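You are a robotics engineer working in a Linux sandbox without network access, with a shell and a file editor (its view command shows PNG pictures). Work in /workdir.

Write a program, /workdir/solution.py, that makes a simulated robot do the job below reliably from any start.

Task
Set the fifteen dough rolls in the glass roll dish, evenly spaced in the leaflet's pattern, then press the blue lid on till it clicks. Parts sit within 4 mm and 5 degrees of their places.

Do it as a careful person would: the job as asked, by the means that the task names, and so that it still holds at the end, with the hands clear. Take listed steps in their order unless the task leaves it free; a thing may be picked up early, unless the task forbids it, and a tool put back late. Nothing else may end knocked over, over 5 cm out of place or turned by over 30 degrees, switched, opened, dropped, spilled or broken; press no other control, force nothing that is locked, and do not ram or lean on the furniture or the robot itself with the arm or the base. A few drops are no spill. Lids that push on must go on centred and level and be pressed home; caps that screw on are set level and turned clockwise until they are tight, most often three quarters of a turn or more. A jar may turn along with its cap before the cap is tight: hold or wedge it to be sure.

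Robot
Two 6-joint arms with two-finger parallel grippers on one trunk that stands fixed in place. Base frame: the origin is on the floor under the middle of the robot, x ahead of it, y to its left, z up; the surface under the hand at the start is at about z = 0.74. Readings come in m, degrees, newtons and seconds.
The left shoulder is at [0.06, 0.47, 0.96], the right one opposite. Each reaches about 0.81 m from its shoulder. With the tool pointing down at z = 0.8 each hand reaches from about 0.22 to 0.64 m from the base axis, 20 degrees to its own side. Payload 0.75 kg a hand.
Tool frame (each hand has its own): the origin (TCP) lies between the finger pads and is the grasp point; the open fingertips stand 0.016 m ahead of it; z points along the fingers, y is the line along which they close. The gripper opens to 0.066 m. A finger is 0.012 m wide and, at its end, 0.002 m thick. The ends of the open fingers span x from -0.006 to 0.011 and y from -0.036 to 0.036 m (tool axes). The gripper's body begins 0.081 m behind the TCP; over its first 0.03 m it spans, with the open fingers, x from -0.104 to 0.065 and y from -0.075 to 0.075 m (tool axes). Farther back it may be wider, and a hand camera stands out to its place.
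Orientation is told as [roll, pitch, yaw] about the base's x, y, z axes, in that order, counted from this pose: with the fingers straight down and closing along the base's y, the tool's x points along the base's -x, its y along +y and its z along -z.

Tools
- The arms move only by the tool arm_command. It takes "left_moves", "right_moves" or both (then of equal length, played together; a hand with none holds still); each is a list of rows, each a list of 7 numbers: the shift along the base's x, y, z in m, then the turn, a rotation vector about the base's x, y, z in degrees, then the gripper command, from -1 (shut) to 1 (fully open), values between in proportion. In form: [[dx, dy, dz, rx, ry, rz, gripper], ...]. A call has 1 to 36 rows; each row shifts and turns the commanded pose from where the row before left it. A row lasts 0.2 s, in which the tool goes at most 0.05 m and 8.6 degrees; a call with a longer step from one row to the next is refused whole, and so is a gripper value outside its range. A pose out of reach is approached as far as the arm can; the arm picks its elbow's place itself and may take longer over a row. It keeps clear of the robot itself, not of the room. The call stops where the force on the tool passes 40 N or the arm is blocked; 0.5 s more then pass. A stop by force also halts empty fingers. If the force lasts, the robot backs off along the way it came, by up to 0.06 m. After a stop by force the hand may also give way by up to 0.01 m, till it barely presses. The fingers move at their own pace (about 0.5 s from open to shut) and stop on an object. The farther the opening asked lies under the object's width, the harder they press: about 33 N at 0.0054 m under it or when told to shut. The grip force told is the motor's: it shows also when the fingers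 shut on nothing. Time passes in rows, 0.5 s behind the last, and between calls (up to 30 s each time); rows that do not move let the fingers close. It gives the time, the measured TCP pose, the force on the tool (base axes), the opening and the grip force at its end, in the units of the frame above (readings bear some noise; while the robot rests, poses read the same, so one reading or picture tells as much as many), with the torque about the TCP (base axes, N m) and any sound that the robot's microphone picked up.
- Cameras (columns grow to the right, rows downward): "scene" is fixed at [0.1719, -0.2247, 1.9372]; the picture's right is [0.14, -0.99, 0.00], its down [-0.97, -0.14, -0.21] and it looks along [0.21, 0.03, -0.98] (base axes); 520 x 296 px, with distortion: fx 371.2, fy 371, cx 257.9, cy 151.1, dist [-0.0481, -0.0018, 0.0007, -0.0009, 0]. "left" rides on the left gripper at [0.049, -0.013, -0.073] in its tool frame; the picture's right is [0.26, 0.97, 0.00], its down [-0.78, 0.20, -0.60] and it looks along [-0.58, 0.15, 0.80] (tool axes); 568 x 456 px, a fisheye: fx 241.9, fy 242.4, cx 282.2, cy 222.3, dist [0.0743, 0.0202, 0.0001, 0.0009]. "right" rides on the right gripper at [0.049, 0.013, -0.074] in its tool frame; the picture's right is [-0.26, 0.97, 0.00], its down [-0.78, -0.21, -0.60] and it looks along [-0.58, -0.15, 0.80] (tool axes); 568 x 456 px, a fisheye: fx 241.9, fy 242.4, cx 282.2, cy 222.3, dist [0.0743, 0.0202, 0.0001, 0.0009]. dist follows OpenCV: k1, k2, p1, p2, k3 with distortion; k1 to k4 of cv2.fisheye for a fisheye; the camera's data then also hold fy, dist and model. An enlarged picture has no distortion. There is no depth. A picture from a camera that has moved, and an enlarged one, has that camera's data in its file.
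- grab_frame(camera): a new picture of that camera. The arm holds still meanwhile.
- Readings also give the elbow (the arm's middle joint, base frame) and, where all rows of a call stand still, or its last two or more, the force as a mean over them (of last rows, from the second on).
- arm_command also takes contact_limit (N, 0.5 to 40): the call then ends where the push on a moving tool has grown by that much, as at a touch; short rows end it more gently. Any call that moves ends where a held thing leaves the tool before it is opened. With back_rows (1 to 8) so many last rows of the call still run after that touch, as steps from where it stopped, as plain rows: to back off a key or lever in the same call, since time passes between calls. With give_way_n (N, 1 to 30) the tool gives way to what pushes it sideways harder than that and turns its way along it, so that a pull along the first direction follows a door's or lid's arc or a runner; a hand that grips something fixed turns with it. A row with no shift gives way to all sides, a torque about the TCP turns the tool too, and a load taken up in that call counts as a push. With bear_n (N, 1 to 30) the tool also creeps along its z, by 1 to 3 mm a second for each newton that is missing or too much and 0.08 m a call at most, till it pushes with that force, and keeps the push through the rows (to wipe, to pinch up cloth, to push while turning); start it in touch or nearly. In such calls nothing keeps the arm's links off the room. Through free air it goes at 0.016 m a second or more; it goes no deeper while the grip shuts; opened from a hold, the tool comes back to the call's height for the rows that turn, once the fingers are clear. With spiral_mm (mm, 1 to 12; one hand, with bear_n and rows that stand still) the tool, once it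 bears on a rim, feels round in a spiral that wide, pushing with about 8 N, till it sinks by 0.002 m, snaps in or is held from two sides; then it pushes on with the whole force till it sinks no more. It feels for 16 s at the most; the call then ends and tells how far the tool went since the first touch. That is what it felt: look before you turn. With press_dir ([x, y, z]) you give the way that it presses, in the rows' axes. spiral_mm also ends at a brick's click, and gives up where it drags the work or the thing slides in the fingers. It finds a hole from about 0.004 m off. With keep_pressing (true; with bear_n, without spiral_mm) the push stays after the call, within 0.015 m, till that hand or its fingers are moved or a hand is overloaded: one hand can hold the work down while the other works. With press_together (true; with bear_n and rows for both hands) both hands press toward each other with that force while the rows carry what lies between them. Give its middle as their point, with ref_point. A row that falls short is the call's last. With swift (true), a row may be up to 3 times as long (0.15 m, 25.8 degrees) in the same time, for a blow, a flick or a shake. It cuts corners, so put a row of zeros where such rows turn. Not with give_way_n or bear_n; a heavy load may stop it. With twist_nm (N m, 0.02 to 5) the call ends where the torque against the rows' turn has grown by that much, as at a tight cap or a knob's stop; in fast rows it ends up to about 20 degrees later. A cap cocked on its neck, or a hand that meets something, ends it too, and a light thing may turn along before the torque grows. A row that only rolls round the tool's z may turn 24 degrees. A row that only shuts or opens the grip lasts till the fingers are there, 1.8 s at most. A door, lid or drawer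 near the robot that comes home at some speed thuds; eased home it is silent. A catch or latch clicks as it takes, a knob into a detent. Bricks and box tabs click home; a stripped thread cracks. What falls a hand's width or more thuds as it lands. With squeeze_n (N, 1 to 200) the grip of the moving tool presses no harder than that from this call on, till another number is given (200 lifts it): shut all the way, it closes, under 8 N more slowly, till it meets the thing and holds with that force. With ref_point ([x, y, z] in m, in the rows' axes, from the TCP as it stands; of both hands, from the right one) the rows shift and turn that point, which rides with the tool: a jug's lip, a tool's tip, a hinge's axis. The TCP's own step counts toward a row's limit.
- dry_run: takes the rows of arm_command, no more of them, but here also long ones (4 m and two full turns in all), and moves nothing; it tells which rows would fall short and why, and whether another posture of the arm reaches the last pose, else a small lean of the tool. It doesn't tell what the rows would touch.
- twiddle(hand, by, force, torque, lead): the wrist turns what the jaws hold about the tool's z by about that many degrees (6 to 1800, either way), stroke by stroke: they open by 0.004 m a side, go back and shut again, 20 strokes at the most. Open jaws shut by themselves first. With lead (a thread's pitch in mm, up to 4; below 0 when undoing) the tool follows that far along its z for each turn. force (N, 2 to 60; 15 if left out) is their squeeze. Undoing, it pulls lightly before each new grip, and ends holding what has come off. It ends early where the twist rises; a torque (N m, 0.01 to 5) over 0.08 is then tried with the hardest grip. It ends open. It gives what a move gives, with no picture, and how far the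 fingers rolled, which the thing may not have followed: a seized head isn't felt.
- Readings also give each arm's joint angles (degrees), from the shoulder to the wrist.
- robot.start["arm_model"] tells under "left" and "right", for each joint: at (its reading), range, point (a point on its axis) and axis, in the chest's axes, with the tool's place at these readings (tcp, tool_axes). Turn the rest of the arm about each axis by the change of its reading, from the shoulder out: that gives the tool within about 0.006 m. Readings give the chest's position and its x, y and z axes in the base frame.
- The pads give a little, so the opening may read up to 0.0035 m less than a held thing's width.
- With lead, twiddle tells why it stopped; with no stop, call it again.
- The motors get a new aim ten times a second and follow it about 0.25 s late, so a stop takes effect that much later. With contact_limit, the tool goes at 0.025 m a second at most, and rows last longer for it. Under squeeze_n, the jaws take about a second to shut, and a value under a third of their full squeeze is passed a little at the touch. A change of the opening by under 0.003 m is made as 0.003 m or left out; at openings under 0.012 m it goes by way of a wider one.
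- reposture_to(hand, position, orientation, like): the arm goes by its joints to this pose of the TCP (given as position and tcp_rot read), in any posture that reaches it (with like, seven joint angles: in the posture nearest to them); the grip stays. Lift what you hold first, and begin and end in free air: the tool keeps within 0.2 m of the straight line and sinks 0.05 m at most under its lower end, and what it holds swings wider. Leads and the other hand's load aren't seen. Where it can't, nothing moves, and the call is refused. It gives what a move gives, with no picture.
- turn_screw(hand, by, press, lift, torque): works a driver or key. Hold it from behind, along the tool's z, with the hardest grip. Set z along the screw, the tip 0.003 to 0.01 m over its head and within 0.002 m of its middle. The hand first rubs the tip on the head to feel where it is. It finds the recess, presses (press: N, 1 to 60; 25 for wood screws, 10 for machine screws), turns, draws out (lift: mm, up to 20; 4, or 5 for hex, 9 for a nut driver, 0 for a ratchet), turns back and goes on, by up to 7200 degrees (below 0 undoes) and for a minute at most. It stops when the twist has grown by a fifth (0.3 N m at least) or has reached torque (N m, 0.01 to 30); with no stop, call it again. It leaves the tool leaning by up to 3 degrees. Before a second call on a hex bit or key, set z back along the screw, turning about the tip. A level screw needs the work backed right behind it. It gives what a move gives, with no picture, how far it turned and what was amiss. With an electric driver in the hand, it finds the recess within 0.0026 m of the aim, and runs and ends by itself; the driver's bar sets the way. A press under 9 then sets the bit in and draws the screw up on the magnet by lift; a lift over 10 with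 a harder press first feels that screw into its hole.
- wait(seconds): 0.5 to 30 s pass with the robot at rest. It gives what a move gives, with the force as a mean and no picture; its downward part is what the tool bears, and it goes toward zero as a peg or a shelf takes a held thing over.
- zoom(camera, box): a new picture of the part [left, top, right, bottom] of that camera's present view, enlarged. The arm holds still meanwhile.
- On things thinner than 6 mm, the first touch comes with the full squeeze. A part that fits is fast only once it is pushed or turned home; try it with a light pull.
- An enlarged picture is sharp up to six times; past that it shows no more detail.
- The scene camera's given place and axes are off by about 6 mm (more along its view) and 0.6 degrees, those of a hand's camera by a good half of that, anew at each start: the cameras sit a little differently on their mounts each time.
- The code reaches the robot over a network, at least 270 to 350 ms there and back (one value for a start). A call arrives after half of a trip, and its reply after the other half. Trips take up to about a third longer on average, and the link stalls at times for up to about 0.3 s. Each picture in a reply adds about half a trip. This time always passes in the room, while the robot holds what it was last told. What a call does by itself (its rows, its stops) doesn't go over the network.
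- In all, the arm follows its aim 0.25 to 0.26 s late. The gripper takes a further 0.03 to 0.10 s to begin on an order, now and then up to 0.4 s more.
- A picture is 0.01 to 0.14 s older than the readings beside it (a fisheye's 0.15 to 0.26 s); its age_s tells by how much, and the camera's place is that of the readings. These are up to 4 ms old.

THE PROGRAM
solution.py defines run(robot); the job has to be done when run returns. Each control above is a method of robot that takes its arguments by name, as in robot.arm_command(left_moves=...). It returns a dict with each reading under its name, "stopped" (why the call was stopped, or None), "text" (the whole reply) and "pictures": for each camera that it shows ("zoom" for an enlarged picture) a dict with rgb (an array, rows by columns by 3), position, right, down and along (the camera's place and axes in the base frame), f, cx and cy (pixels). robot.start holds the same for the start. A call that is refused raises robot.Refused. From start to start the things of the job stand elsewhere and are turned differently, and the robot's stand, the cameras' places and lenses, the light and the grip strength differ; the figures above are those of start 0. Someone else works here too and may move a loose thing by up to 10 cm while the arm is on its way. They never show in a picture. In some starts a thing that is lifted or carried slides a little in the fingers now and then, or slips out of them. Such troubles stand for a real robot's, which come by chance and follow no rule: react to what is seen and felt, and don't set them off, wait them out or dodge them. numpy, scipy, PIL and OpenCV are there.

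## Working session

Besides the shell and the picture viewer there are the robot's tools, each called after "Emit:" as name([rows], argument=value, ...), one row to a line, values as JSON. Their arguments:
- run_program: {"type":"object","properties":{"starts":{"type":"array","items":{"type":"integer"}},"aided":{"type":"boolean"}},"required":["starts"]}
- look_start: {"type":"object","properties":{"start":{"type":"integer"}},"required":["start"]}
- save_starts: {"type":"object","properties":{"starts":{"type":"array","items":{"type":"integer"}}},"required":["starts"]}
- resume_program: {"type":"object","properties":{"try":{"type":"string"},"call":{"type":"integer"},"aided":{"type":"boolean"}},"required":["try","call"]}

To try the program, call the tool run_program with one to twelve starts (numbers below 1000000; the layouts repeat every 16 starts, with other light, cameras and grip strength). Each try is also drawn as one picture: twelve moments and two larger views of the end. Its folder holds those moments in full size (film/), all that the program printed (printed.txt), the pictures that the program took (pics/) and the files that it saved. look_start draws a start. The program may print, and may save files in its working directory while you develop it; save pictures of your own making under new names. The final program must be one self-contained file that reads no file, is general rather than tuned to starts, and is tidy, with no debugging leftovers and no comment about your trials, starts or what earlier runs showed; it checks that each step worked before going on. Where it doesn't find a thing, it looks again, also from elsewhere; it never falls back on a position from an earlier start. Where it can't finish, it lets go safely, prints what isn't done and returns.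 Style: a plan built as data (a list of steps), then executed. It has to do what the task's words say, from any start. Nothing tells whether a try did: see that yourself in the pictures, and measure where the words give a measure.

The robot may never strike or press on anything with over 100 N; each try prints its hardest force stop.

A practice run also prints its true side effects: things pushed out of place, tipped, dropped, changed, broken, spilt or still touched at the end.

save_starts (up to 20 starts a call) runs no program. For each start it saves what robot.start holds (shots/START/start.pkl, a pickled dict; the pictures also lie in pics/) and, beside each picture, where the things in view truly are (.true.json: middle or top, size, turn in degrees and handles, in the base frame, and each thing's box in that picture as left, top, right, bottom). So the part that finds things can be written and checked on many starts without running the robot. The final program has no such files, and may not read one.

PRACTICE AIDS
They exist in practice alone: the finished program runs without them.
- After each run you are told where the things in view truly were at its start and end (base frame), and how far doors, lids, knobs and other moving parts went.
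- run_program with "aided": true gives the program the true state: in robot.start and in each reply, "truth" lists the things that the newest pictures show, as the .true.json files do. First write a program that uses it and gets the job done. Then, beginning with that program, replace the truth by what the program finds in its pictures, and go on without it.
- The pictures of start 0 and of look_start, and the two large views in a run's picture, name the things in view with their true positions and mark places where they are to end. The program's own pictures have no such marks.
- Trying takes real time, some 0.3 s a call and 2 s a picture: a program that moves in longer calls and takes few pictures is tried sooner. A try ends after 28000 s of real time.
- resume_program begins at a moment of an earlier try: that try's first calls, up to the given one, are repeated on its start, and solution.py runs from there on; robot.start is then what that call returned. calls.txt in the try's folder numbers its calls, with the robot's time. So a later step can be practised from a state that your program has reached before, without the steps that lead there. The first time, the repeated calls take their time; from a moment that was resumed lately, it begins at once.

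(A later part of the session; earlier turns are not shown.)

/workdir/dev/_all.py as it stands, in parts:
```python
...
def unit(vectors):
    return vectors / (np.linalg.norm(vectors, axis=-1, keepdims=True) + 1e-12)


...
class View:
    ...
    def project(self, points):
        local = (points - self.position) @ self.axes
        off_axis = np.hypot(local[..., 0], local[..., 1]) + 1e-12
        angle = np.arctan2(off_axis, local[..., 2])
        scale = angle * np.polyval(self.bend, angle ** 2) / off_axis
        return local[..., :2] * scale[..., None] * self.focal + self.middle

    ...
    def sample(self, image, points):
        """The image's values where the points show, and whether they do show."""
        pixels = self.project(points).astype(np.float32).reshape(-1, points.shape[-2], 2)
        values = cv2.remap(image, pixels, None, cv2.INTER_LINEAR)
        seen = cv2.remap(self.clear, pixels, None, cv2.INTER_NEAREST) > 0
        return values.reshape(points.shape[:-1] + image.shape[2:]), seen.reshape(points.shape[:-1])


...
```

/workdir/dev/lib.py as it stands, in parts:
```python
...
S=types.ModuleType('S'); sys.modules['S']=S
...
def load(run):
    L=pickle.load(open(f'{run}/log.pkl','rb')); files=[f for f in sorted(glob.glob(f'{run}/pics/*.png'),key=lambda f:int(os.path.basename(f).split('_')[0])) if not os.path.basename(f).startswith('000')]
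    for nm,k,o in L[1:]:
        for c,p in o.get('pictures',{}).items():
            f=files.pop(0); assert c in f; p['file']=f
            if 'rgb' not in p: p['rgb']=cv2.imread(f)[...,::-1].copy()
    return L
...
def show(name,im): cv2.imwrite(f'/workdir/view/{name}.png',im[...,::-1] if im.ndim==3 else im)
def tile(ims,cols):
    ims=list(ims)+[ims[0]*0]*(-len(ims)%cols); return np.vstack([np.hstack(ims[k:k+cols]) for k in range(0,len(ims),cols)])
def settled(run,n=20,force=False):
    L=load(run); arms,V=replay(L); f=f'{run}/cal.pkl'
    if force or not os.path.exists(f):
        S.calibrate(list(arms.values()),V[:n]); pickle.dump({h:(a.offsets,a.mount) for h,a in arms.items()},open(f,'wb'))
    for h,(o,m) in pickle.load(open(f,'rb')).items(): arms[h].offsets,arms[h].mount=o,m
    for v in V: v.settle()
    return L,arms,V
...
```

Emit:
run_program(starts=[32,33,34,37,38,39,40,41,42,43,44,45], aided=true)

```text
start 32: the program ran to its end; ended at 118 s after 50 calls; force stops 0; side effects: none; picture: runs/007_start32/film.png
truly, at the start (base frame, m): glass roll dish middle [0.353, -0.263, 0.767], turned -91.0 degrees; rye dough roll middle [0.462, 0.161, 0.77], turned 60.0 degrees; white dough roll middle [0.258, -0.015, 0.77], turned 129.0 degrees; poppy seed dough roll middle [0.535, 0.167, 0.77], turned 90.0 degrees; white dough roll middle [0.509, 0.249, 0.758], turned -139.0 degrees; rye dough roll middle [0.25, 0.096, 0.77], turned 77.0 degrees; white dough roll middle [0.541, -0.176, 0.758], turned 112.0 degrees; poppy seed dough roll middle [0.436, 0.069, 0.77], turned 97.0 degrees; rye dough roll middle [0.269, 0.236, 0.758], turned -99.0 degrees; poppy seed dough roll middle [0.622, 0.094, 0.758], turned -128.0 degrees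; white dough roll middle [0.453, -0.014, 0.77], turned 158.0 degrees; rye dough roll middle [0.333, 0.004, 0.77], turned 0.0 degrees; white dough roll middle [0.427, 0.233, 0.758], turned -89.0 degrees; poppy seed dough roll middle [0.338, 0.255, 0.758], turned -2.0 degrees; white dough roll middle [0.529, 0.065, 0.77], turned -157.0 degrees; rye dough roll middle [0.566, -0.043, 0.758], turned -24.0 degrees
truly, at the end (base frame, m): glass roll dish middle [0.353, -0.263, 0.767], turned -91.0 degrees; rye dough roll middle [0.462, 0.161, 0.77], turned 60.0 degrees; white dough roll middle [0.258, -0.015, 0.77], turned 129.0 degrees; poppy seed dough roll middle [0.535, 0.167, 0.77], turned 90.0 degrees; white dough roll middle [0.509, 0.249, 0.758], turned -139.0 degrees; rye dough roll middle [0.25, 0.096, 0.77], turned 77.0 degrees; white dough roll middle [0.541, -0.176, 0.758], turned 112.0 degrees; poppy seed dough roll middle [0.436, 0.069, 0.77], turned 97.0 degrees; rye dough roll middle [0.269, 0.236, 0.758], turned -99.0 degrees; poppy seed dough roll middle [0.622, 0.094, 0.758], turned -128.0 degrees; white dough roll middle [0.453, -0.014, 0.77], turned 158.0 degrees; rye dough roll middle [0.333, 0.004, 0.77], turned 0.0 degrees; white dough roll middle [0.427, 0.233, 0.758], turned -89.0 degrees; poppy seed dough roll middle [0.338, 0.255, 0.758], turned -2.0 degrees; white dough roll middle [0.529, 0.065, 0.77], turned -157.0 degrees; rye dough roll middle [0.566, -0.043, 0.758], turned -24.0 degrees

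start 33: the program ran to its end; ended at 116 s after 50 calls; force stops 0; side effects: none; picture: runs/007_start33/film.png
truly, at the start (base frame, m): glass roll dish middle [0.337, -0.216, 0.767], turned -89.0 degrees; rye dough roll middle [0.599, 0.275, 0.758], turned -159.0 degrees; white dough roll middle [0.218, 0.081, 0.77], turned -42.0 degrees; poppy seed dough roll middle [0.276, 0.307, 0.758], turned -93.0 degrees; white dough roll middle [0.352, 0.244, 0.77], turned -34.0 degrees; rye dough roll middle [0.435, 0.219, 0.77], turned -94.0 degrees; white dough roll middle [0.373, 0.057, 0.77], turned -73.0 degrees; poppy seed dough roll middle [0.291, 0.148, 0.77], turned -152.0 degrees; rye dough roll middle [0.45, 0.086, 0.77], turned 9.0 degrees; poppy seed dough roll middle [0.508, 0.317, 0.758], turned -48.0 degrees; white dough roll middle [0.367, 0.313, 0.758], turned 175.0 degrees; rye dough roll middle [0.554, 0.056, 0.764], turned 136.0 degrees; white dough roll middle [0.544, -0.018, 0.758], turned 96.0 degrees; poppy seed dough roll middle [0.26, 0.235, 0.77], turned -60.0 degrees; white dough roll middle [0.547, -0.128, 0.758], turned 165.0 degrees; rye dough roll middle [0.57, 0.149, 0.758], turned -68.0 degrees
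truly, at the end (base frame, m): glass roll dish middle [0.337, -0.216, 0.767], turned -89.0 degrees; rye dough roll middle [0.599, 0.275, 0.758], turned -159.0 degrees; white dough roll middle [0.218, 0.081, 0.77], turned -42.0 degrees; poppy seed dough roll middle [0.276, 0.307, 0.758], turned -93.0 degrees; white dough roll middle [0.352, 0.244, 0.77], turned -34.0 degrees; rye dough roll middle [0.435, 0.219, 0.77], turned -94.0 degrees; white dough roll middle [0.373, 0.057, 0.77], turned -73.0 degrees; poppy seed dough roll middle [0.291, 0.148, 0.77], turned -152.0 degrees; rye dough roll middle [0.45, 0.086, 0.77], turned 9.0 degrees; poppy seed dough roll middle [0.508, 0.317, 0.758], turned -48.0 degrees; white dough roll middle [0.367, 0.313, 0.758], turned 175.0 degrees; rye dough roll middle [0.554, 0.056, 0.764], turned 136.0 degrees; white dough roll middle [0.544, -0.018, 0.758], turned 96.0 degrees; poppy seed dough roll middle [0.26, 0.235, 0.77], turned -60.0 degrees; white dough roll middle [0.547, -0.128, 0.758], turned 165.0 degrees; rye dough roll middle [0.57, 0.149, 0.758], turned -68.0 degrees

start 34: the program ran to its end; ended at 114 s after 50 calls; force stops 0; side effects: none; picture: runs/007_start34/film.png
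truly, at the start (base frame, m): glass roll dish middle [0.366, -0.363, 0.767], turned -92.0 degrees; rye dough roll middle [0.616, 0.071, 0.758], turned 150.0 degrees; white dough roll middle [0.245, -0.082, 0.77], turned -40.0 degrees; poppy seed dough roll middle [0.616, -0.086, 0.758], turned 139.0 degrees; white dough roll middle [0.388, -0.012, 0.77], turned 81.0 degrees; rye dough roll middle [0.245, 0.064, 0.77], turned 110.0 degrees; white dough roll middle [0.583, -0.336, 0.758], turned -2.0 degrees; poppy seed dough roll middle [0.546, -0.161, 0.758], turned -80.0 degrees; rye dough roll middle [0.568, -0.236, 0.758], turned -41.0 degrees; poppy seed dough roll middle [0.541, -0.083, 0.77], turned -109.0 degrees; white dough roll middle [0.241, -0.007, 0.77], turned 0.0 degrees; rye dough roll middle [0.312, -0.084, 0.77], turned 50.0 degrees; white dough roll middle [0.463, 0.163, 0.758], turned 162.0 degrees; poppy seed dough roll middle [0.309, 0.155, 0.758], turned -47.0 degrees; white dough roll middle [0.425, -0.094, 0.77], turned -168.0 degrees; rye dough roll middle [0.494, -0.011, 0.77], turned 176.0 degrees
truly, at the end (base frame, m): glass roll dish middle [0.366, -0.363, 0.767], turned -92.0 degrees; rye dough roll middle [0.616, 0.071, 0.758], turned 150.0 degrees; white dough roll middle [0.245, -0.082, 0.77], turned -40.0 degrees; poppy seed dough roll middle [0.616, -0.086, 0.758], turned 139.0 degrees; white dough roll middle [0.388, -0.012, 0.77], turned 81.0 degrees; rye dough roll middle [0.245, 0.064, 0.77], turned 110.0 degrees; white dough roll middle [0.583, -0.336, 0.758], turned -2.0 degrees; poppy seed dough roll middle [0.546, -0.161, 0.758], turned -80.0 degrees; rye dough roll middle [0.568, -0.236, 0.758], turned -41.0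 degrees; poppy seed dough roll middle [0.541, -0.083, 0.77], turned -109.0 degrees; white dough roll middle [0.241, -0.007, 0.77], turned 0.0 degrees; rye dough roll middle [0.312, -0.084, 0.77], turned 50.0 degrees; white dough roll middle [0.463, 0.163, 0.758], turned 162.0 degrees; poppy seed dough roll middle [0.309, 0.155, 0.758], turned -47.0 degrees; white dough roll middle [0.425, -0.094, 0.77], turned -168.0 degrees; rye dough roll middle [0.494, -0.011, 0.77], turned 176.0 degrees

start 37: the program ran to its end; ended at 115 s after 50 calls; force stops 0; side effects: none; picture: runs/007_start37/film.png
truly, at the start (base frame, m): glass roll dish middle [0.408, -0.213, 0.767], turned -89.0 degrees; rye dough roll middle [0.386, 0.31, 0.758], turned 16.0 degrees; white dough roll middle [0.284, 0.066, 0.77], turned -41.0 degrees; poppy seed dough roll middle [0.602, -0.097, 0.758], turned -142.0 degrees; white dough roll middle [0.427, 0.214, 0.77], turned 59.0 degrees; rye dough roll middle [0.286, 0.213, 0.77], turned 109.0 degrees; white dough roll middle [0.621, -0.201, 0.758], turned 32.0 degrees; poppy seed dough roll middle [0.355, 0.135, 0.77], turned -151.0 degrees; rye dough roll middle [0.424, 0.138, 0.77], turned -101.0 degrees; poppy seed dough roll middle [0.625, 0.129, 0.763], turned -119.0 degrees; white dough roll middle [0.379, 0.059, 0.77], turned 78.0 degrees; rye dough roll middle [0.453, 0.285, 0.758], turned -3.0 degrees; white dough roll middle [0.644, 0.208, 0.758], turned 5.0 degrees; poppy seed dough roll middle [0.319, 0.283, 0.758], turned -83.0 degrees; white dough roll middle [0.486, 0.036, 0.77], turned -109.0 degrees; rye dough roll middle [0.574, 0.322, 0.758], turned 5.0 degrees
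truly, at the end (base frame, m): glass roll dish middle [0.408, -0.213, 0.767], turned -89.0 degrees; rye dough roll middle [0.386, 0.31, 0.758], turned 16.0 degrees; white dough roll middle [0.284, 0.066, 0.77], turned -41.0 degrees; poppy seed dough roll middle [0.602, -0.097, 0.758], turned -142.0 degrees; white dough roll middle [0.427, 0.214, 0.77], turned 59.0 degrees; rye dough roll middle [0.286, 0.213, 0.77], turned 109.0 degrees; white dough roll middle [0.621, -0.201, 0.758], turned 32.0 degrees; poppy seed dough roll middle [0.355, 0.135, 0.77], turned -151.0 degrees; rye dough roll middle [0.424, 0.138, 0.77], turned -101.0 degrees; poppy seed dough roll middle [0.625, 0.129, 0.763], turned -119.0 degrees; white dough roll middle [0.379, 0.059, 0.77], turned 78.0 degrees; rye dough roll middle [0.453, 0.285, 0.758], turned -3.0 degrees; white dough roll middle [0.644, 0.208, 0.758], turned 5.0 degrees; poppy seed dough roll middle [0.319, 0.283, 0.758], turned -83.0 degrees; white dough roll middle [0.486, 0.036, 0.77], turned -109.0 degrees; rye dough roll middle [0.574, 0.322, 0.758], turned 5.0 degrees

start 38: the program ran to its end; ended at 114 s after 50 calls; force stops 0; side effects: none; picture: runs/007_start38/film.png
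truly, at the start (base frame, m): glass roll dish middle [0.333, -0.3, 0.767], turned -86.0 degrees; rye dough roll middle [0.428, 0.14, 0.77], turned 76.0 degrees; white dough roll middle [0.245, -0.032, 0.77], turned -40.0 degrees; poppy seed dough roll middle [0.528, 0.037, 0.77], turned 10.0 degrees; white dough roll middle [0.385, 0.214, 0.758], turned 177.0 degrees; rye dough roll middle [0.252, 0.183, 0.758], turned -71.0 degrees; white dough roll middle [0.598, 0.077, 0.758], turned 147.0 degrees; poppy seed dough roll middle [0.482, 0.216, 0.758], turned 159.0 degrees; rye dough roll middle [0.61, 0.167, 0.758], turned 152.0 degrees; poppy seed dough roll middle [0.367, 0.037, 0.77], turned -55.0 degrees; white dough roll middle [0.292, 0.082, 0.77], turned -95.0 degrees; rye dough roll middle [0.559, -0.109, 0.758], turned 168.0 degrees; white dough roll middle [0.527, 0.115, 0.77], turned 100.0 degrees; poppy seed dough roll middle [0.358, 0.11, 0.77], turned 102.0 degrees; white dough roll middle [0.315, -0.033, 0.77], turned 14.0 degrees; rye dough roll middle [0.454, -0.033, 0.77], turned -96.0 degrees
truly, at the end (base frame, m): glass roll dish middle [0.333, -0.3, 0.767], turned -86.0 degrees; rye dough roll middle [0.428, 0.14, 0.77], turned 76.0 degrees; white dough roll middle [0.245, -0.032, 0.77], turned -40.0 degrees; poppy seed dough roll middle [0.528, 0.037, 0.77], turned 10.0 degrees; white dough roll middle [0.385, 0.214, 0.758], turned 177.0 degrees; rye dough roll middle [0.252, 0.183, 0.758], turned -71.0 degrees; white dough roll middle [0.598, 0.077, 0.758], turned 147.0 degrees; poppy seed dough roll middle [0.482, 0.216, 0.758], turned 159.0 degrees; rye dough roll middle [0.61, 0.167, 0.758], turned 152.0 degrees; poppy seed dough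 roll middle [0.367, 0.037, 0.77], turned -55.0 degrees; white dough roll middle [0.292, 0.082, 0.77], turned -95.0 degrees; rye dough roll middle [0.559, -0.109, 0.758], turned 168.0 degrees; white dough roll middle [0.527, 0.115, 0.77], turned 100.0 degrees; poppy seed dough roll middle [0.358, 0.11, 0.77], turned 102.0 degrees; white dough roll middle [0.315, -0.033, 0.77], turned 14.0 degrees; rye dough roll middle [0.454, -0.033, 0.77], turned -96.0 degrees

start 39: the program ran to its end; ended at 117 s after 50 calls; force stops 0; side effects: none; picture: runs/007_start39/film.png
truly, at the start (base frame, m): glass roll dish middle [0.365, -0.247, 0.767], turned -90.0 degrees; rye dough roll middle [0.502, 0.177, 0.77], turned 75.0 degrees; white dough roll middle [0.431, 0.006, 0.77], turned 162.0 degrees; poppy seed dough roll middle [0.511, 0.101, 0.77], turned 91.0 degrees; white dough roll middle [0.386, 0.167, 0.77], turned 60.0 degrees; rye dough roll middle [0.245, 0.164, 0.77], turned 110.0 degrees; white dough roll middle [0.608, 0.125, 0.758], turned -78.0 degrees; poppy seed dough roll middle [0.297, 0.239, 0.758], turned -120.0 degrees; rye dough roll middle [0.416, 0.091, 0.77], turned -130.0 degrees; poppy seed dough roll middle [0.565, -0.151, 0.758], turned -90.0 degrees; white dough roll middle [0.241, 0.093, 0.77], turned 0.0 degrees; rye dough roll middle [0.312, 0.016, 0.77], turned 50.0 degrees; white dough roll middle [0.517, 0.267, 0.758], turned 153.0 degrees; poppy seed dough roll middle [0.312, 0.162, 0.77], turned 150.0 degrees; white dough roll middle [0.588, 0.217, 0.758], turned 97.0 degrees; rye dough roll middle [0.416, 0.237, 0.758], turned 168.0 degrees
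truly, at the end (base frame, m): glass roll dish middle [0.365, -0.247, 0.767], turned -90.0 degrees; rye dough roll middle [0.502, 0.177, 0.77], turned 75.0 degrees; white dough roll middle [0.431, 0.006, 0.77], turned 162.0 degrees; poppy seed dough roll middle [0.511, 0.101, 0.77], turned 91.0 degrees; white dough roll middle [0.386, 0.167, 0.77], turned 60.0 degrees; rye dough roll middle [0.245, 0.164, 0.77], turned 110.0 degrees; white dough roll middle [0.608, 0.125, 0.758], turned -78.0 degrees; poppy seed dough roll middle [0.297, 0.239, 0.758], turned -120.0 degrees; rye dough roll middle [0.416, 0.091, 0.77], turned -130.0 degrees; poppy seed dough roll middle [0.565, -0.151, 0.758], turned -90.0 degrees; white dough roll middle [0.241, 0.093, 0.77], turned 0.0 degrees; rye dough roll middle [0.312, 0.016, 0.77], turned 50.0 degrees; white dough roll middle [0.517, 0.267, 0.758], turned 153.0 degrees; poppy seed dough roll middle [0.312, 0.162, 0.77], turned 150.0 degrees; white dough roll middle [0.588, 0.217, 0.758], turned 97.0 degrees; rye dough roll middle [0.416, 0.237, 0.758], turned 168.0 degrees

start 40: the program ran to its end; ended at 116 s after 50 calls; force stops 0; side effects: none; picture: runs/007_start40/film.png
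truly, at the start (base frame, m): glass roll dish middle [0.357, -0.36, 0.767], turned -92.0 degrees; rye dough roll middle [0.454, -0.01, 0.77], turned 91.0 degrees; white dough roll middle [0.304, -0.089, 0.77], turned 112.0 degrees; poppy seed dough roll middle [0.614, -0.056, 0.758], turned -99.0 degrees; white dough roll middle [0.356, 0.148, 0.758], turned 78.0 degrees; rye dough roll middle [0.268, 0.145, 0.758], turned 80.0 degrees; white dough roll middle [0.385, -0.096, 0.77], turned 0.0 degrees; poppy seed dough roll middle [0.379, -0.027, 0.77], turned 139.0 degrees; rye dough roll middle [0.46, 0.052, 0.77], turned 13.0 degrees; poppy seed dough roll middle [0.456, -0.097, 0.77], turned -30.0 degrees; white dough roll middle [0.241, -0.007, 0.77], turned 0.0 degrees; rye dough roll middle [0.553, -0.197, 0.758], turned 42.0 degrees; white dough roll middle [0.527, 0.146, 0.758], turned -108.0 degrees; poppy seed dough roll middle [0.343, 0.073, 0.77], turned -151.0 degrees; white dough roll middle [0.445, 0.157, 0.758], turned -146.0 degrees; rye dough roll middle [0.603, 0.057, 0.758], turned 79.0 degrees
truly, at the end (base frame, m): glass roll dish middle [0.357, -0.36, 0.767], turned -92.0 degrees; rye dough roll middle [0.454, -0.01, 0.77], turned 91.0 degrees; white dough roll middle [0.304, -0.089, 0.77], turned 112.0 degrees; poppy seed dough roll middle [0.614, -0.056, 0.758], turned -99.0 degrees; white dough roll middle [0.356, 0.148, 0.758], turned 78.0 degrees; rye dough roll middle [0.268, 0.145, 0.758], turned 80.0 degrees; white dough roll middle [0.385, -0.096, 0.77], turned 0.0 degrees; poppy seed dough roll middle [0.379, -0.027, 0.77], turned 139.0 degrees; rye dough roll middle [0.46, 0.052, 0.77], turned 13.0 degrees; poppy seed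 dough roll middle [0.456, -0.097, 0.77], turned -30.0 degrees; white dough roll middle [0.241, -0.007, 0.77], turned 0.0 degrees; rye dough roll middle [0.553, -0.197, 0.758], turned 42.0 degrees; white dough roll middle [0.527, 0.146, 0.758], turned -108.0 degrees; poppy seed dough roll middle [0.343, 0.073, 0.77], turned -151.0 degrees; white dough roll middle [0.445, 0.157, 0.758], turned -146.0 degrees; rye dough roll middle [0.603, 0.057, 0.758], turned 79.0 degrees

start 41: the program ran to its end; ended at 113 s after 50 calls; force stops 0; side effects: none; picture: runs/007_start41/film.png
truly, at the start (base frame, m): glass roll dish middle [0.375, -0.15, 0.767], turned -90.0 degrees; rye dough roll middle [0.455, 0.261, 0.77], turned -90.0 degrees; white dough roll middle [0.298, 0.351, 0.758], turned -96.0 degrees; poppy seed dough roll middle [0.468, 0.333, 0.758], turned -180.0 degrees; white dough roll middle [0.582, 0.224, 0.764], turned -99.0 degrees; rye dough roll middle [0.245, 0.264, 0.77], turned 110.0 degrees; white dough roll middle [0.534, -0.001, 0.758], turned -176.0 degrees; poppy seed dough roll middle [0.49, 0.164, 0.77], turned 176.0 degrees; rye dough roll middle [0.37, 0.36, 0.758], turned -8.0 degrees; poppy seed dough roll middle [0.588, 0.329, 0.758], turned -99.0 degrees; white dough roll middle [0.241, 0.193, 0.77], turned 0.0 degrees; rye dough roll middle [0.607, 0.083, 0.76], turned 95.0 degrees; white dough roll middle [0.387, 0.147, 0.77], turned 109.0 degrees; poppy seed dough roll middle [0.312, 0.262, 0.77], turned 150.0 degrees; white dough roll middle [0.284, 0.092, 0.77], turned 137.0 degrees; rye dough roll middle [0.55, -0.099, 0.758], turned -51.0 degrees
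truly, at the end (base frame, m): glass roll dish middle [0.375, -0.15, 0.767], turned -90.0 degrees; rye dough roll middle [0.455, 0.261, 0.77], turned -90.0 degrees; white dough roll middle [0.298, 0.351, 0.758], turned -96.0 degrees; poppy seed dough roll middle [0.468, 0.333, 0.758], turned -180.0 degrees; white dough roll middle [0.582, 0.224, 0.764], turned -99.0 degrees; rye dough roll middle [0.245, 0.264, 0.77], turned 110.0 degrees; white dough roll middle [0.534, -0.001, 0.758], turned -176.0 degrees; poppy seed dough roll middle [0.49, 0.164, 0.77], turned 176.0 degrees; rye dough roll middle [0.37, 0.36, 0.758], turned -8.0 degrees; poppy seed dough roll middle [0.588, 0.329, 0.758], turned -99.0 degrees; white dough roll middle [0.241, 0.193, 0.77], turned 0.0 degrees; rye dough roll middle [0.607, 0.083, 0.76], turned 95.0 degrees; white dough roll middle [0.387, 0.147, 0.77], turned 109.0 degrees; poppy seed dough roll middle [0.312, 0.262, 0.77], turned 150.0 degrees; white dough roll middle [0.284, 0.092, 0.77], turned 137.0 degrees; rye dough roll middle [0.55, -0.099, 0.758], turned -51.0 degrees

start 42: the program ran to its end; ended at 116 s after 50 calls; force stops 0; side effects: none; picture: runs/007_start42/film.png
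truly, at the start (base frame, m): glass roll dish middle [0.37, -0.199, 0.767], turned -92.0 degrees; rye dough roll middle [0.435, 0.211, 0.77], turned 99.0 degrees; white dough roll middle [0.245, 0.068, 0.77], turned -40.0 degrees; poppy seed dough roll middle [0.605, 0.151, 0.758], turned 5.0 degrees; white dough roll middle [0.409, 0.283, 0.758], turned 164.0 degrees; rye dough roll middle [0.327, 0.222, 0.77], turned 4.0 degrees; white dough roll middle [0.481, 0.285, 0.758], turned 142.0 degrees; poppy seed dough roll middle [0.319, 0.051, 0.77], turned 168.0 degrees; rye dough roll middle [0.412, 0.145, 0.77], turned -8.0 degrees; poppy seed dough roll middle [0.513, 0.045, 0.77], turned -93.0 degrees; white dough roll middle [0.241, 0.143, 0.77], turned 0.0 degrees; rye dough roll middle [0.62, 0.08, 0.758], turned 99.0 degrees; white dough roll middle [0.511, 0.156, 0.77], turned -128.0 degrees; poppy seed dough roll middle [0.311, 0.297, 0.758], turned 11.0 degrees; white dough roll middle [0.435, 0.042, 0.77], turned -4.0 degrees; rye dough roll middle [0.601, 0.224, 0.758], turned 49.0 degrees
truly, at the end (base frame, m): glass roll dish middle [0.37, -0.199, 0.767], turned -92.0 degrees; rye dough roll middle [0.435, 0.211, 0.77], turned 99.0 degrees; white dough roll middle [0.245, 0.068, 0.77], turned -40.0 degrees; poppy seed dough roll middle [0.605, 0.151, 0.758], turned 5.0 degrees; white dough roll middle [0.409, 0.283, 0.758], turned 164.0 degrees; rye dough roll middle [0.327, 0.222, 0.77], turned 4.0 degrees; white dough roll middle [0.481, 0.285, 0.758], turned 142.0 degrees; poppy seed dough roll middle [0.319, 0.051, 0.77], turned 168.0 degrees; rye dough roll middle [0.412, 0.145, 0.77], turned -8.0 degrees; poppy seed dough roll middle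 [0.513, 0.045, 0.77], turned -93.0 degrees; white dough roll middle [0.241, 0.143, 0.77], turned 0.0 degrees; rye dough roll middle [0.62, 0.08, 0.758], turned 99.0 degrees; white dough roll middle [0.511, 0.156, 0.77], turned -128.0 degrees; poppy seed dough roll middle [0.311, 0.297, 0.758], turned 11.0 degrees; white dough roll middle [0.435, 0.042, 0.77], turned -4.0 degrees; rye dough roll middle [0.601, 0.224, 0.758], turned 49.0 degrees

start 43: the program ran to its end; ended at 120 s after 50 calls; force stops 0; side effects: none; picture: runs/007_start43/film.png
truly, at the start (base frame, m): glass roll dish middle [0.339, -0.246, 0.767], turned -95.0 degrees; rye dough roll middle [0.461, 0.11, 0.77], turned -4.0 degrees; white dough roll middle [0.359, 0.239, 0.758], turned 97.0 degrees; poppy seed dough roll middle [0.599, 0.146, 0.758], turned -95.0 degrees; white dough roll middle [0.568, 0.245, 0.758], turned 94.0 degrees; rye dough roll middle [0.245, 0.164, 0.77], turned 110.0 degrees; white dough roll middle [0.42, 0.021, 0.77], turned 93.0 degrees; poppy seed dough roll middle [0.316, 0.087, 0.77], turned -150.0 degrees; rye dough roll middle [0.427, 0.232, 0.758], turned -177.0 degrees; poppy seed dough roll middle [0.545, -0.052, 0.758], turned 50.0 degrees; white dough roll middle [0.241, 0.093, 0.77], turned 0.0 degrees; rye dough roll middle [0.312, 0.016, 0.77], turned 50.0 degrees; white dough roll middle [0.539, 0.04, 0.77], turned 138.0 degrees; poppy seed dough roll middle [0.256, 0.233, 0.758], turned 6.0 degrees; white dough roll middle [0.531, -0.139, 0.758], turned -2.0 degrees; rye dough roll middle [0.379, 0.166, 0.77], turned -29.0 degrees
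truly, at the end (base frame, m): glass roll dish middle [0.339, -0.246, 0.767], turned -95.0 degrees; rye dough roll middle [0.461, 0.11, 0.77], turned -4.0 degrees; white dough roll middle [0.359, 0.239, 0.758], turned 97.0 degrees; poppy seed dough roll middle [0.599, 0.146, 0.758], turned -95.0 degrees; white dough roll middle [0.568, 0.245, 0.758], turned 94.0 degrees; rye dough roll middle [0.245, 0.164, 0.77], turned 110.0 degrees; white dough roll middle [0.42, 0.021, 0.77], turned 93.0 degrees; poppy seed dough roll middle [0.316, 0.087, 0.77], turned -150.0 degrees; rye dough roll middle [0.427, 0.232, 0.758], turned -177.0 degrees; poppy seed dough roll middle [0.545, -0.052, 0.758], turned 50.0 degrees; white dough roll middle [0.241, 0.093, 0.77], turned 0.0 degrees; rye dough roll middle [0.312, 0.016, 0.77], turned 50.0 degrees; white dough roll middle [0.539, 0.04, 0.77], turned 138.0 degrees; poppy seed dough roll middle [0.256, 0.233, 0.758], turned 6.0 degrees; white dough roll middle [0.531, -0.139, 0.758], turned -2.0 degrees; rye dough roll middle [0.379, 0.166, 0.77], turned -29.0 degrees

start 44: the program ran to its end; ended at 115 s after 50 calls; force stops 0; side effects: none; picture: runs/007_start44/film.png
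truly, at the start (base frame, m): glass roll dish middle [0.326, -0.152, 0.767], turned -92.0 degrees; rye dough roll middle [0.419, 0.27, 0.77], turned -162.0 degrees; white dough roll middle [0.287, 0.154, 0.77], turned 11.0 degrees; poppy seed dough roll middle [0.535, -0.128, 0.758], turned 26.0 degrees; white dough roll middle [0.497, 0.349, 0.758], turned 99.0 degrees; rye dough roll middle [0.289, 0.093, 0.77], turned 1.0 degrees; white dough roll middle [0.602, 0.225, 0.758], turned -90.0 degrees; poppy seed dough roll middle [0.302, 0.351, 0.758], turned -63.0 degrees; rye dough roll middle [0.561, 0.319, 0.758], turned -88.0 degrees; poppy seed dough roll middle [0.551, -0.049, 0.758], turned 80.0 degrees; white dough roll middle [0.222, 0.192, 0.77], turned 0.0 degrees; rye dough roll middle [0.509, 0.219, 0.77], turned 53.0 degrees; white dough roll middle [0.598, 0.146, 0.758], turned -104.0 degrees; poppy seed dough roll middle [0.429, 0.351, 0.758], turned 99.0 degrees; white dough roll middle [0.425, 0.1, 0.77], turned -138.0 degrees; rye dough roll middle [0.332, 0.247, 0.77], turned 51.0 degrees
truly, at the end (base frame, m): glass roll dish middle [0.326, -0.152, 0.767], turned -92.0 degrees; rye dough roll middle [0.419, 0.27, 0.77], turned -162.0 degrees; white dough roll middle [0.287, 0.154, 0.77], turned 11.0 degrees; poppy seed dough roll middle [0.535, -0.128, 0.758], turned 26.0 degrees; white dough roll middle [0.497, 0.349, 0.758], turned 99.0 degrees; rye dough roll middle [0.289, 0.093, 0.77], turned 1.0 degrees; white dough roll middle [0.602, 0.225, 0.758], turned -90.0 degrees; poppy seed dough roll middle [0.302, 0.351, 0.758], turned -63.0 degrees; rye dough roll middle [0.561, 0.319, 0.758], turned -88.0 degrees; poppy seed dough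 roll middle [0.551, -0.049, 0.758], turned 80.0 degrees; white dough roll middle [0.222, 0.192, 0.77], turned 0.0 degrees; rye dough roll middle [0.509, 0.219, 0.77], turned 53.0 degrees; white dough roll middle [0.598, 0.146, 0.758], turned -104.0 degrees; poppy seed dough roll middle [0.429, 0.351, 0.758], turned 99.0 degrees; white dough roll middle [0.425, 0.1, 0.77], turned -138.0 degrees; rye dough roll middle [0.332, 0.247, 0.77], turned 51.0 degrees

start 45: the program ran to its end; ended at 113 s after 50 calls; force stops 0; side effects: none; picture: runs/007_start45/film.png
truly, at the start (base frame, m): glass roll dish middle [0.325, -0.2, 0.767], turned -90.0 degrees; rye dough roll middle [0.563, 0.263, 0.758], turned 173.0 degrees; white dough roll middle [0.366, 0.284, 0.758], turned -97.0 degrees; poppy seed dough roll middle [0.465, 0.135, 0.77], turned 10.0 degrees; white dough roll middle [0.446, 0.07, 0.77], turned 4.0 degrees; rye dough roll middle [0.217, 0.115, 0.77], turned 12.0 degrees; white dough roll middle [0.469, 0.232, 0.77], turned 74.0 degrees; poppy seed dough roll middle [0.566, 0.05, 0.758], turned 85.0 degrees; rye dough roll middle [0.235, 0.044, 0.77], turned -104.0 degrees; poppy seed dough roll middle [0.535, -0.103, 0.758], turned 5.0 degrees; white dough roll middle [0.22, 0.286, 0.758], turned 0.0 degrees; rye dough roll middle [0.491, -0.022, 0.758], turned 76.0 degrees; white dough roll middle [0.562, 0.117, 0.758], turned 121.0 degrees; poppy seed dough roll middle [0.576, 0.198, 0.758], turned 79.0 degrees; white dough roll middle [0.379, 0.07, 0.77], turned -147.0 degrees; rye dough roll middle [0.296, 0.296, 0.758], turned 156.0 degrees
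truly, at the end (base frame, m): glass roll dish middle [0.325, -0.2, 0.767], turned -90.0 degrees; rye dough roll middle [0.563, 0.263, 0.758], turned 173.0 degrees; white dough roll middle [0.366, 0.284, 0.758], turned -97.0 degrees; poppy seed dough roll middle [0.465, 0.135, 0.77], turned 10.0 degrees; white dough roll middle [0.446, 0.07, 0.77], turned 4.0 degrees; rye dough roll middle [0.217, 0.115, 0.77], turned 12.0 degrees; white dough roll middle [0.469, 0.232, 0.77], turned 74.0 degrees; poppy seed dough roll middle [0.566, 0.05, 0.758], turned 85.0 degrees; rye dough roll middle [0.235, 0.044, 0.77], turned -104.0 degrees; poppy seed dough roll middle [0.535, -0.103, 0.758], turned 5.0 degrees; white dough roll middle [0.22, 0.286, 0.758], turned 0.0 degrees; rye dough roll middle [0.491, -0.022, 0.758], turned 76.0 degrees; white dough roll middle [0.562, 0.117, 0.758], turned 121.0 degrees; poppy seed dough roll middle [0.576, 0.198, 0.758], turned 79.0 degrees; white dough roll middle [0.379, 0.07, 0.77], turned -147.0 degrees; rye dough roll middle [0.296, 0.296, 0.758], turned 156.0 degrees
```

```bash
ls /workdir/runs; du -sh /workdir/runs; df -h /workdir | tail -1
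```

```text
002_start1
003_start0
004_start0
004_start14
005_start3
005_start4
006_start3
007_start32
007_start33
007_start34
007_start37
007_start38
007_start39
007_start40
007_start41
007_start42
007_start43
007_start44
007_start45
381M	/workdir/runs
/dev/vda        252G  1.8G   80G   3% /
```

```bash
cd /workdir && cat > dev/calall.py <<'E'
import sys; sys.path.insert(0,'dev')
from lib import *
ims=[]
for run in sorted(glob.glob('runs/007_*')):
    L,arms,V=settled(run,force=True)
    print(run,*[np.degrees(a.offsets).round(1) for a in arms.values()],*[(a.mount[3:]*1000).round(1) for a in arms.values()],[ (t['centre'],t['tilt']) for t in L[0][2]['truth'] if t['tilt']])
    ims+=[V[4].rgb,V[20].rgb]
show('a',cv2.resize(tile(ims,6),None,fx=0.58,fy=0.58,interpolation=cv2.INTER_AREA))
E
python3 dev/calall.py
```

```text
runs/007_start32 [ 1.4  0.6 -0.3 -3.7  0.3  0.1] [-1.2  0.1  0.1  3.2  0.9 -0.6] [-0.6  0.1  1.3] [ 2.3  3.6 -5.6] []
runs/007_start33 [-0.9  0.2 -0.6 -0.3  4.3 -1.7] [ 1.2 -0.2  0.  -1.  -1.1  0.4] [ 0.8  2.8 -4.3] [1.  2.9 2.4] [([0.554, 0.056, 0.764], 28)]
runs/007_start34 [ 1.  -0.1 -0.  -2.8 -0.9  1.2] [ 0.7  0.3 -0.8 -2.2  0.6 -0. ] [-1.7  0.4  3.6] [-3.4  3.2  3.2] []
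runs/007_start37 [-0.1  0.4 -0.1 -0.4  0.1 -1.5] [-1.4  0.2  0.2  4.6 -0.2 -1. ] [-0.1  3.9 -0.2] [ 0.3 -0.7  0.9] [([0.625, 0.129, 0.763], 23), ([0.574, 0.322, 0.758], 163)]
runs/007_start38 [-0.4  0.6  0.   2.4 -0.5  1.1] [-0.3  0.5  0.7 -0.3  1.  -0.6] [1.8 3.6 2.2] [ 4.6  3.1 -3. ] []
runs/007_start39 [ 0.6  0.3 -0.1 -1.9  1.4  2.8] [ 0.5  0.3 -0.1 -1.5  1.4 -1.5] [-0.9 -0.7  1.3] [-3.5 -3.9 -1.4] []
runs/007_start40 [ 0.1 -0.3 -0.   0.7  0.7  0.6] [ 0.1 -0.3  0.1 -1.4  1.9 -1.3] [-1.  -2.3  4.7] [-1.2  1.3  1.7] []
runs/007_start41 [-0.8 -0.  -0.3  0.7  1.1 -1.6] [ 0.2  0.  -0.3  0.5 -1.1  2.1] [ 5.  -2.4 -5.4] [1.  1.8 4.3] [([0.582, 0.224, 0.764], 26), ([0.607, 0.083, 0.76], 117)]
runs/007_start42 [-0.3  0.1  0.2  0.6  1.   1.7] [-0.5  0.2  0.1  1.3  0.5 -1. ] [ 4.5  1.3 -2.5] [ 0.  -2.4  2.7] []
runs/007_start43 [-0.9  0.3  0.1  2.   0.4  0.6] [-1.   0.2  0.1  3.2 -0.1 -1.7] [ 4.   1.6 -2.3] [ 1.3  0.5 -6.4] []
runs/007_start44 [-1.3 -0.1 -0.2  2.6  1.5 -4.2] [ 1.   0.1 -0.2 -2.5 -0.9  1.3] [ 4.5  0.7 -4.3] [ 0.5 -1.6 -3.1] []
runs/007_start45 [-0.2 -0.1 -0.7  0.3  0.8  2.4] [ 0.  -0.1 -0.6 -0.3  0.6  0.5] [ 0.8 -3.5  0.4] [-1.7 -0.1  0.1] []
```

View /workdir/view/a.png

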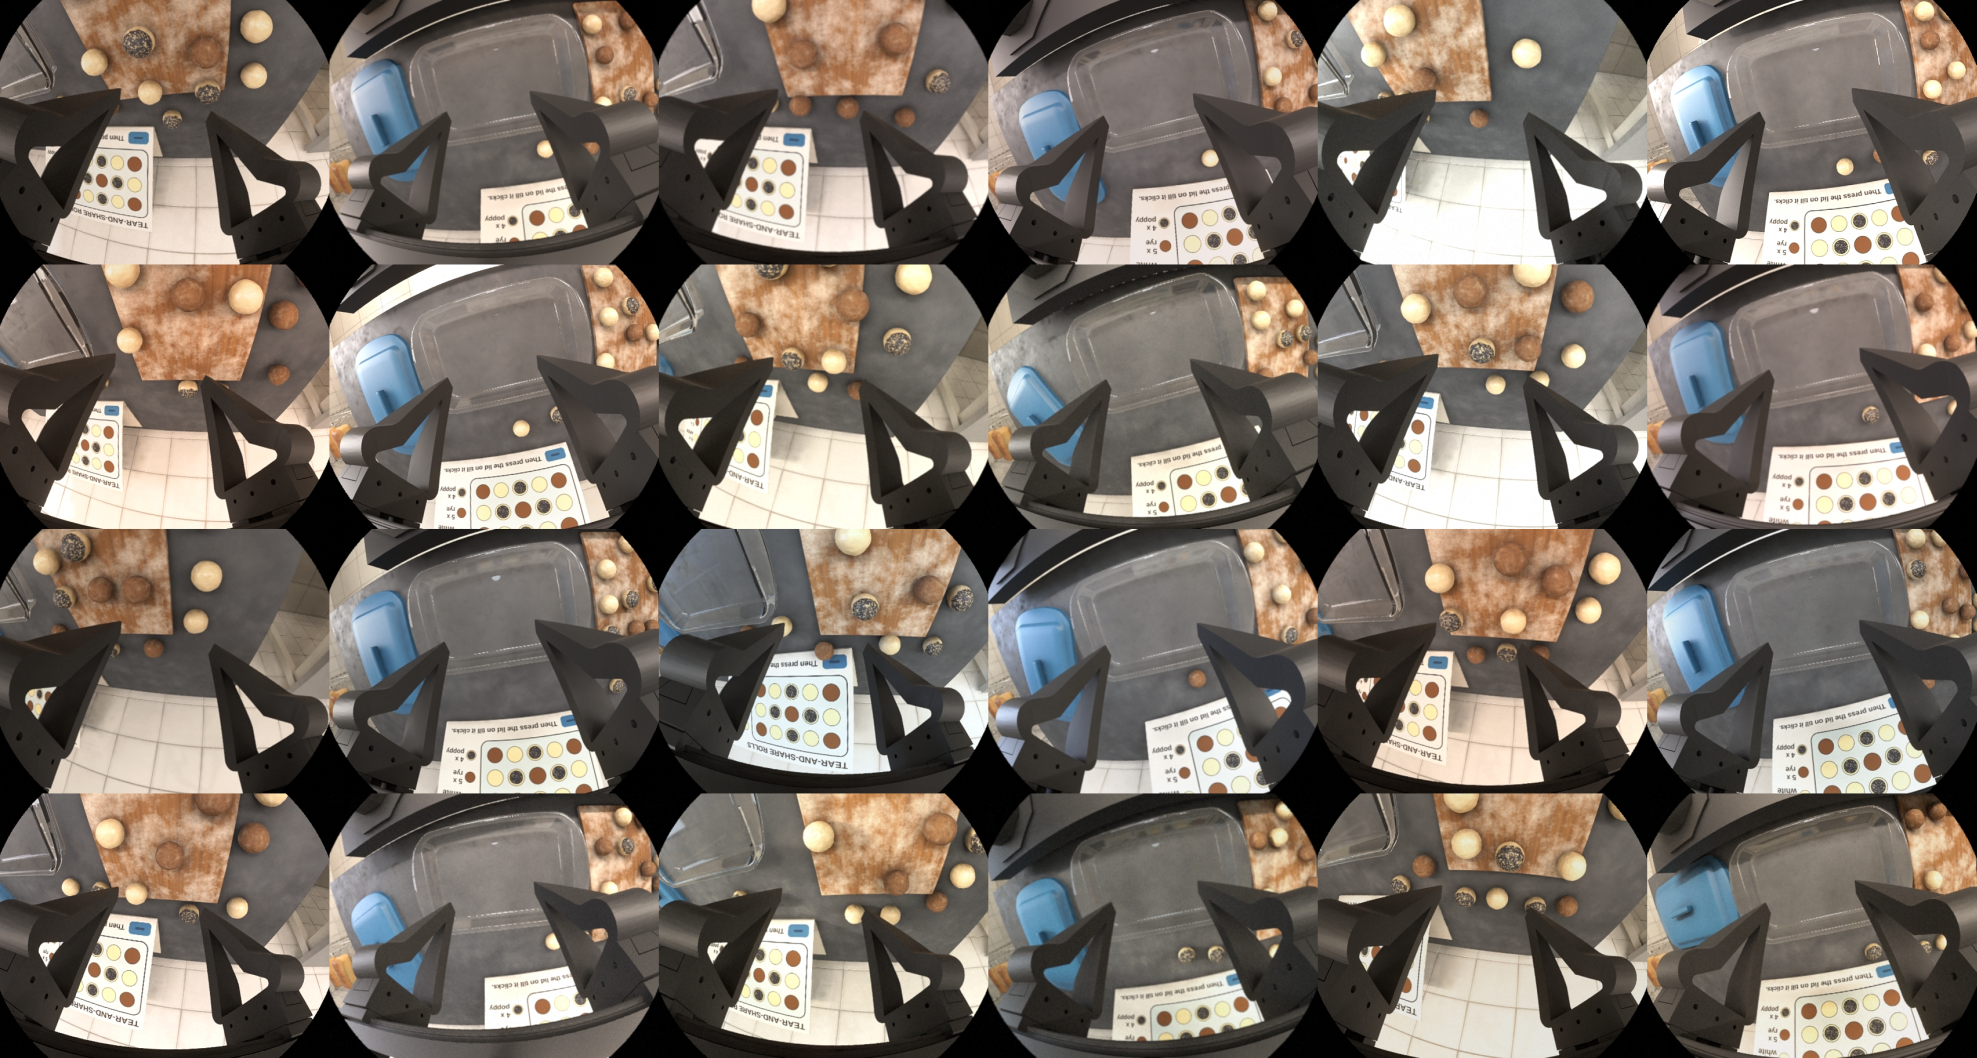

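```bash
cd /workdir && cat > dev/tilts.py <<'E'
import sys; sys.path.insert(0,'dev')
from lib import *
Ls=pickle.load(open('dev/layouts.pkl','rb'))
for k,T in enumerate(Ls): print(k,len(T),[(t['name'][:5],t['centre'],t['tilt'],t['yaw'],t['foot_top_z'],t['size']) for t in T if t['tilt']])
rows=[]
for run in ['runs/007_start33','runs/007_start37','runs/007_start41']:
    L,arms,V=settled(run)
    for t in L[0][2]['truth']:
        if t['tilt']:
            print(t)
            c=np.array(t['centre']); vs=sorted([v for v in V if v.sample(v.rgb,c[None])[1][0]],key=lambda v:np.linalg.norm(v.position-c))[:6]
            for v in vs:
                d=S.unit(c-v.position); u=S.unit(np.cross(d,S.UP)); w=np.cross(d,u); g=np.linspace(-.045,.045,240)
                X=c+g[None,:,None]*u+g[:,None,None]*w
                rows.append(cv2.remap(v.rgb,v.project(X).astype(np.float32),None,cv2.INTER_CUBIC))
            rows+=[rows[0]*0]*(6-len(vs))
show('a',tile(rows,6))
E
python3 dev/tilts.py
```

```text
0 16 []
1 16 [('rye d', [0.554, 0.056, 0.764], 28, 136.0, [0.733, 0.794], [0.044, 0.044, 0.036])]
2 16 []
3 16 []
4 16 []
5 16 [('poppy', [0.625, 0.129, 0.763], 23, -119.0, [0.735, 0.791], [0.044, 0.044, 0.036]), ('rye d', [0.574, 0.322, 0.758], 163, 5.0, [0.733, 0.783], [0.044, 0.044, 0.036])]
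6 16 []
7 16 []
8 16 []
9 16 [('white', [0.582, 0.224, 0.764], 26, -99.0, [0.736, 0.791], [0.044, 0.044, 0.036]), ('rye d', [0.607, 0.083, 0.76], 117, 95.0, [0.728, 0.791], [0.044, 0.044, 0.036])]
10 16 []
11 16 []
12 16 []
13 16 []
14 16 [('poppy', [0.631, 0.182, 0.758], 180, 143.0, [0.74, 0.776], [0.044, 0.044, 0.036])]
15 16 []
{'name': 'rye dough roll', 'centre': [0.554, 0.056, 0.764], 'size': [0.044, 0.044, 0.036], 'yaw': 136.0, 'tilt': 28, 'foot_top_z': [0.733, 0.794]}
{'name': 'poppy seed dough roll', 'centre': [0.625, 0.129, 0.763], 'size': [0.044, 0.044, 0.036], 'yaw': -119.0, 'tilt': 23, 'foot_top_z': [0.735, 0.791]}
{'name': 'rye dough roll', 'centre': [0.574, 0.322, 0.758], 'size': [0.044, 0.044, 0.036], 'yaw': 5.0, 'tilt': 163, 'foot_top_z': [0.733, 0.783]}
{'name': 'white dough roll', 'centre': [0.582, 0.224, 0.764], 'size': [0.044, 0.044, 0.036], 'yaw': -99.0, 'tilt': 26, 'foot_top_z': [0.736, 0.791]}
{'name': 'rye dough roll', 'centre': [0.607, 0.083, 0.76], 'size': [0.044, 0.044, 0.036], 'yaw': 95.0, 'tilt': 117, 'foot_top_z': [0.728, 0.791]}
```

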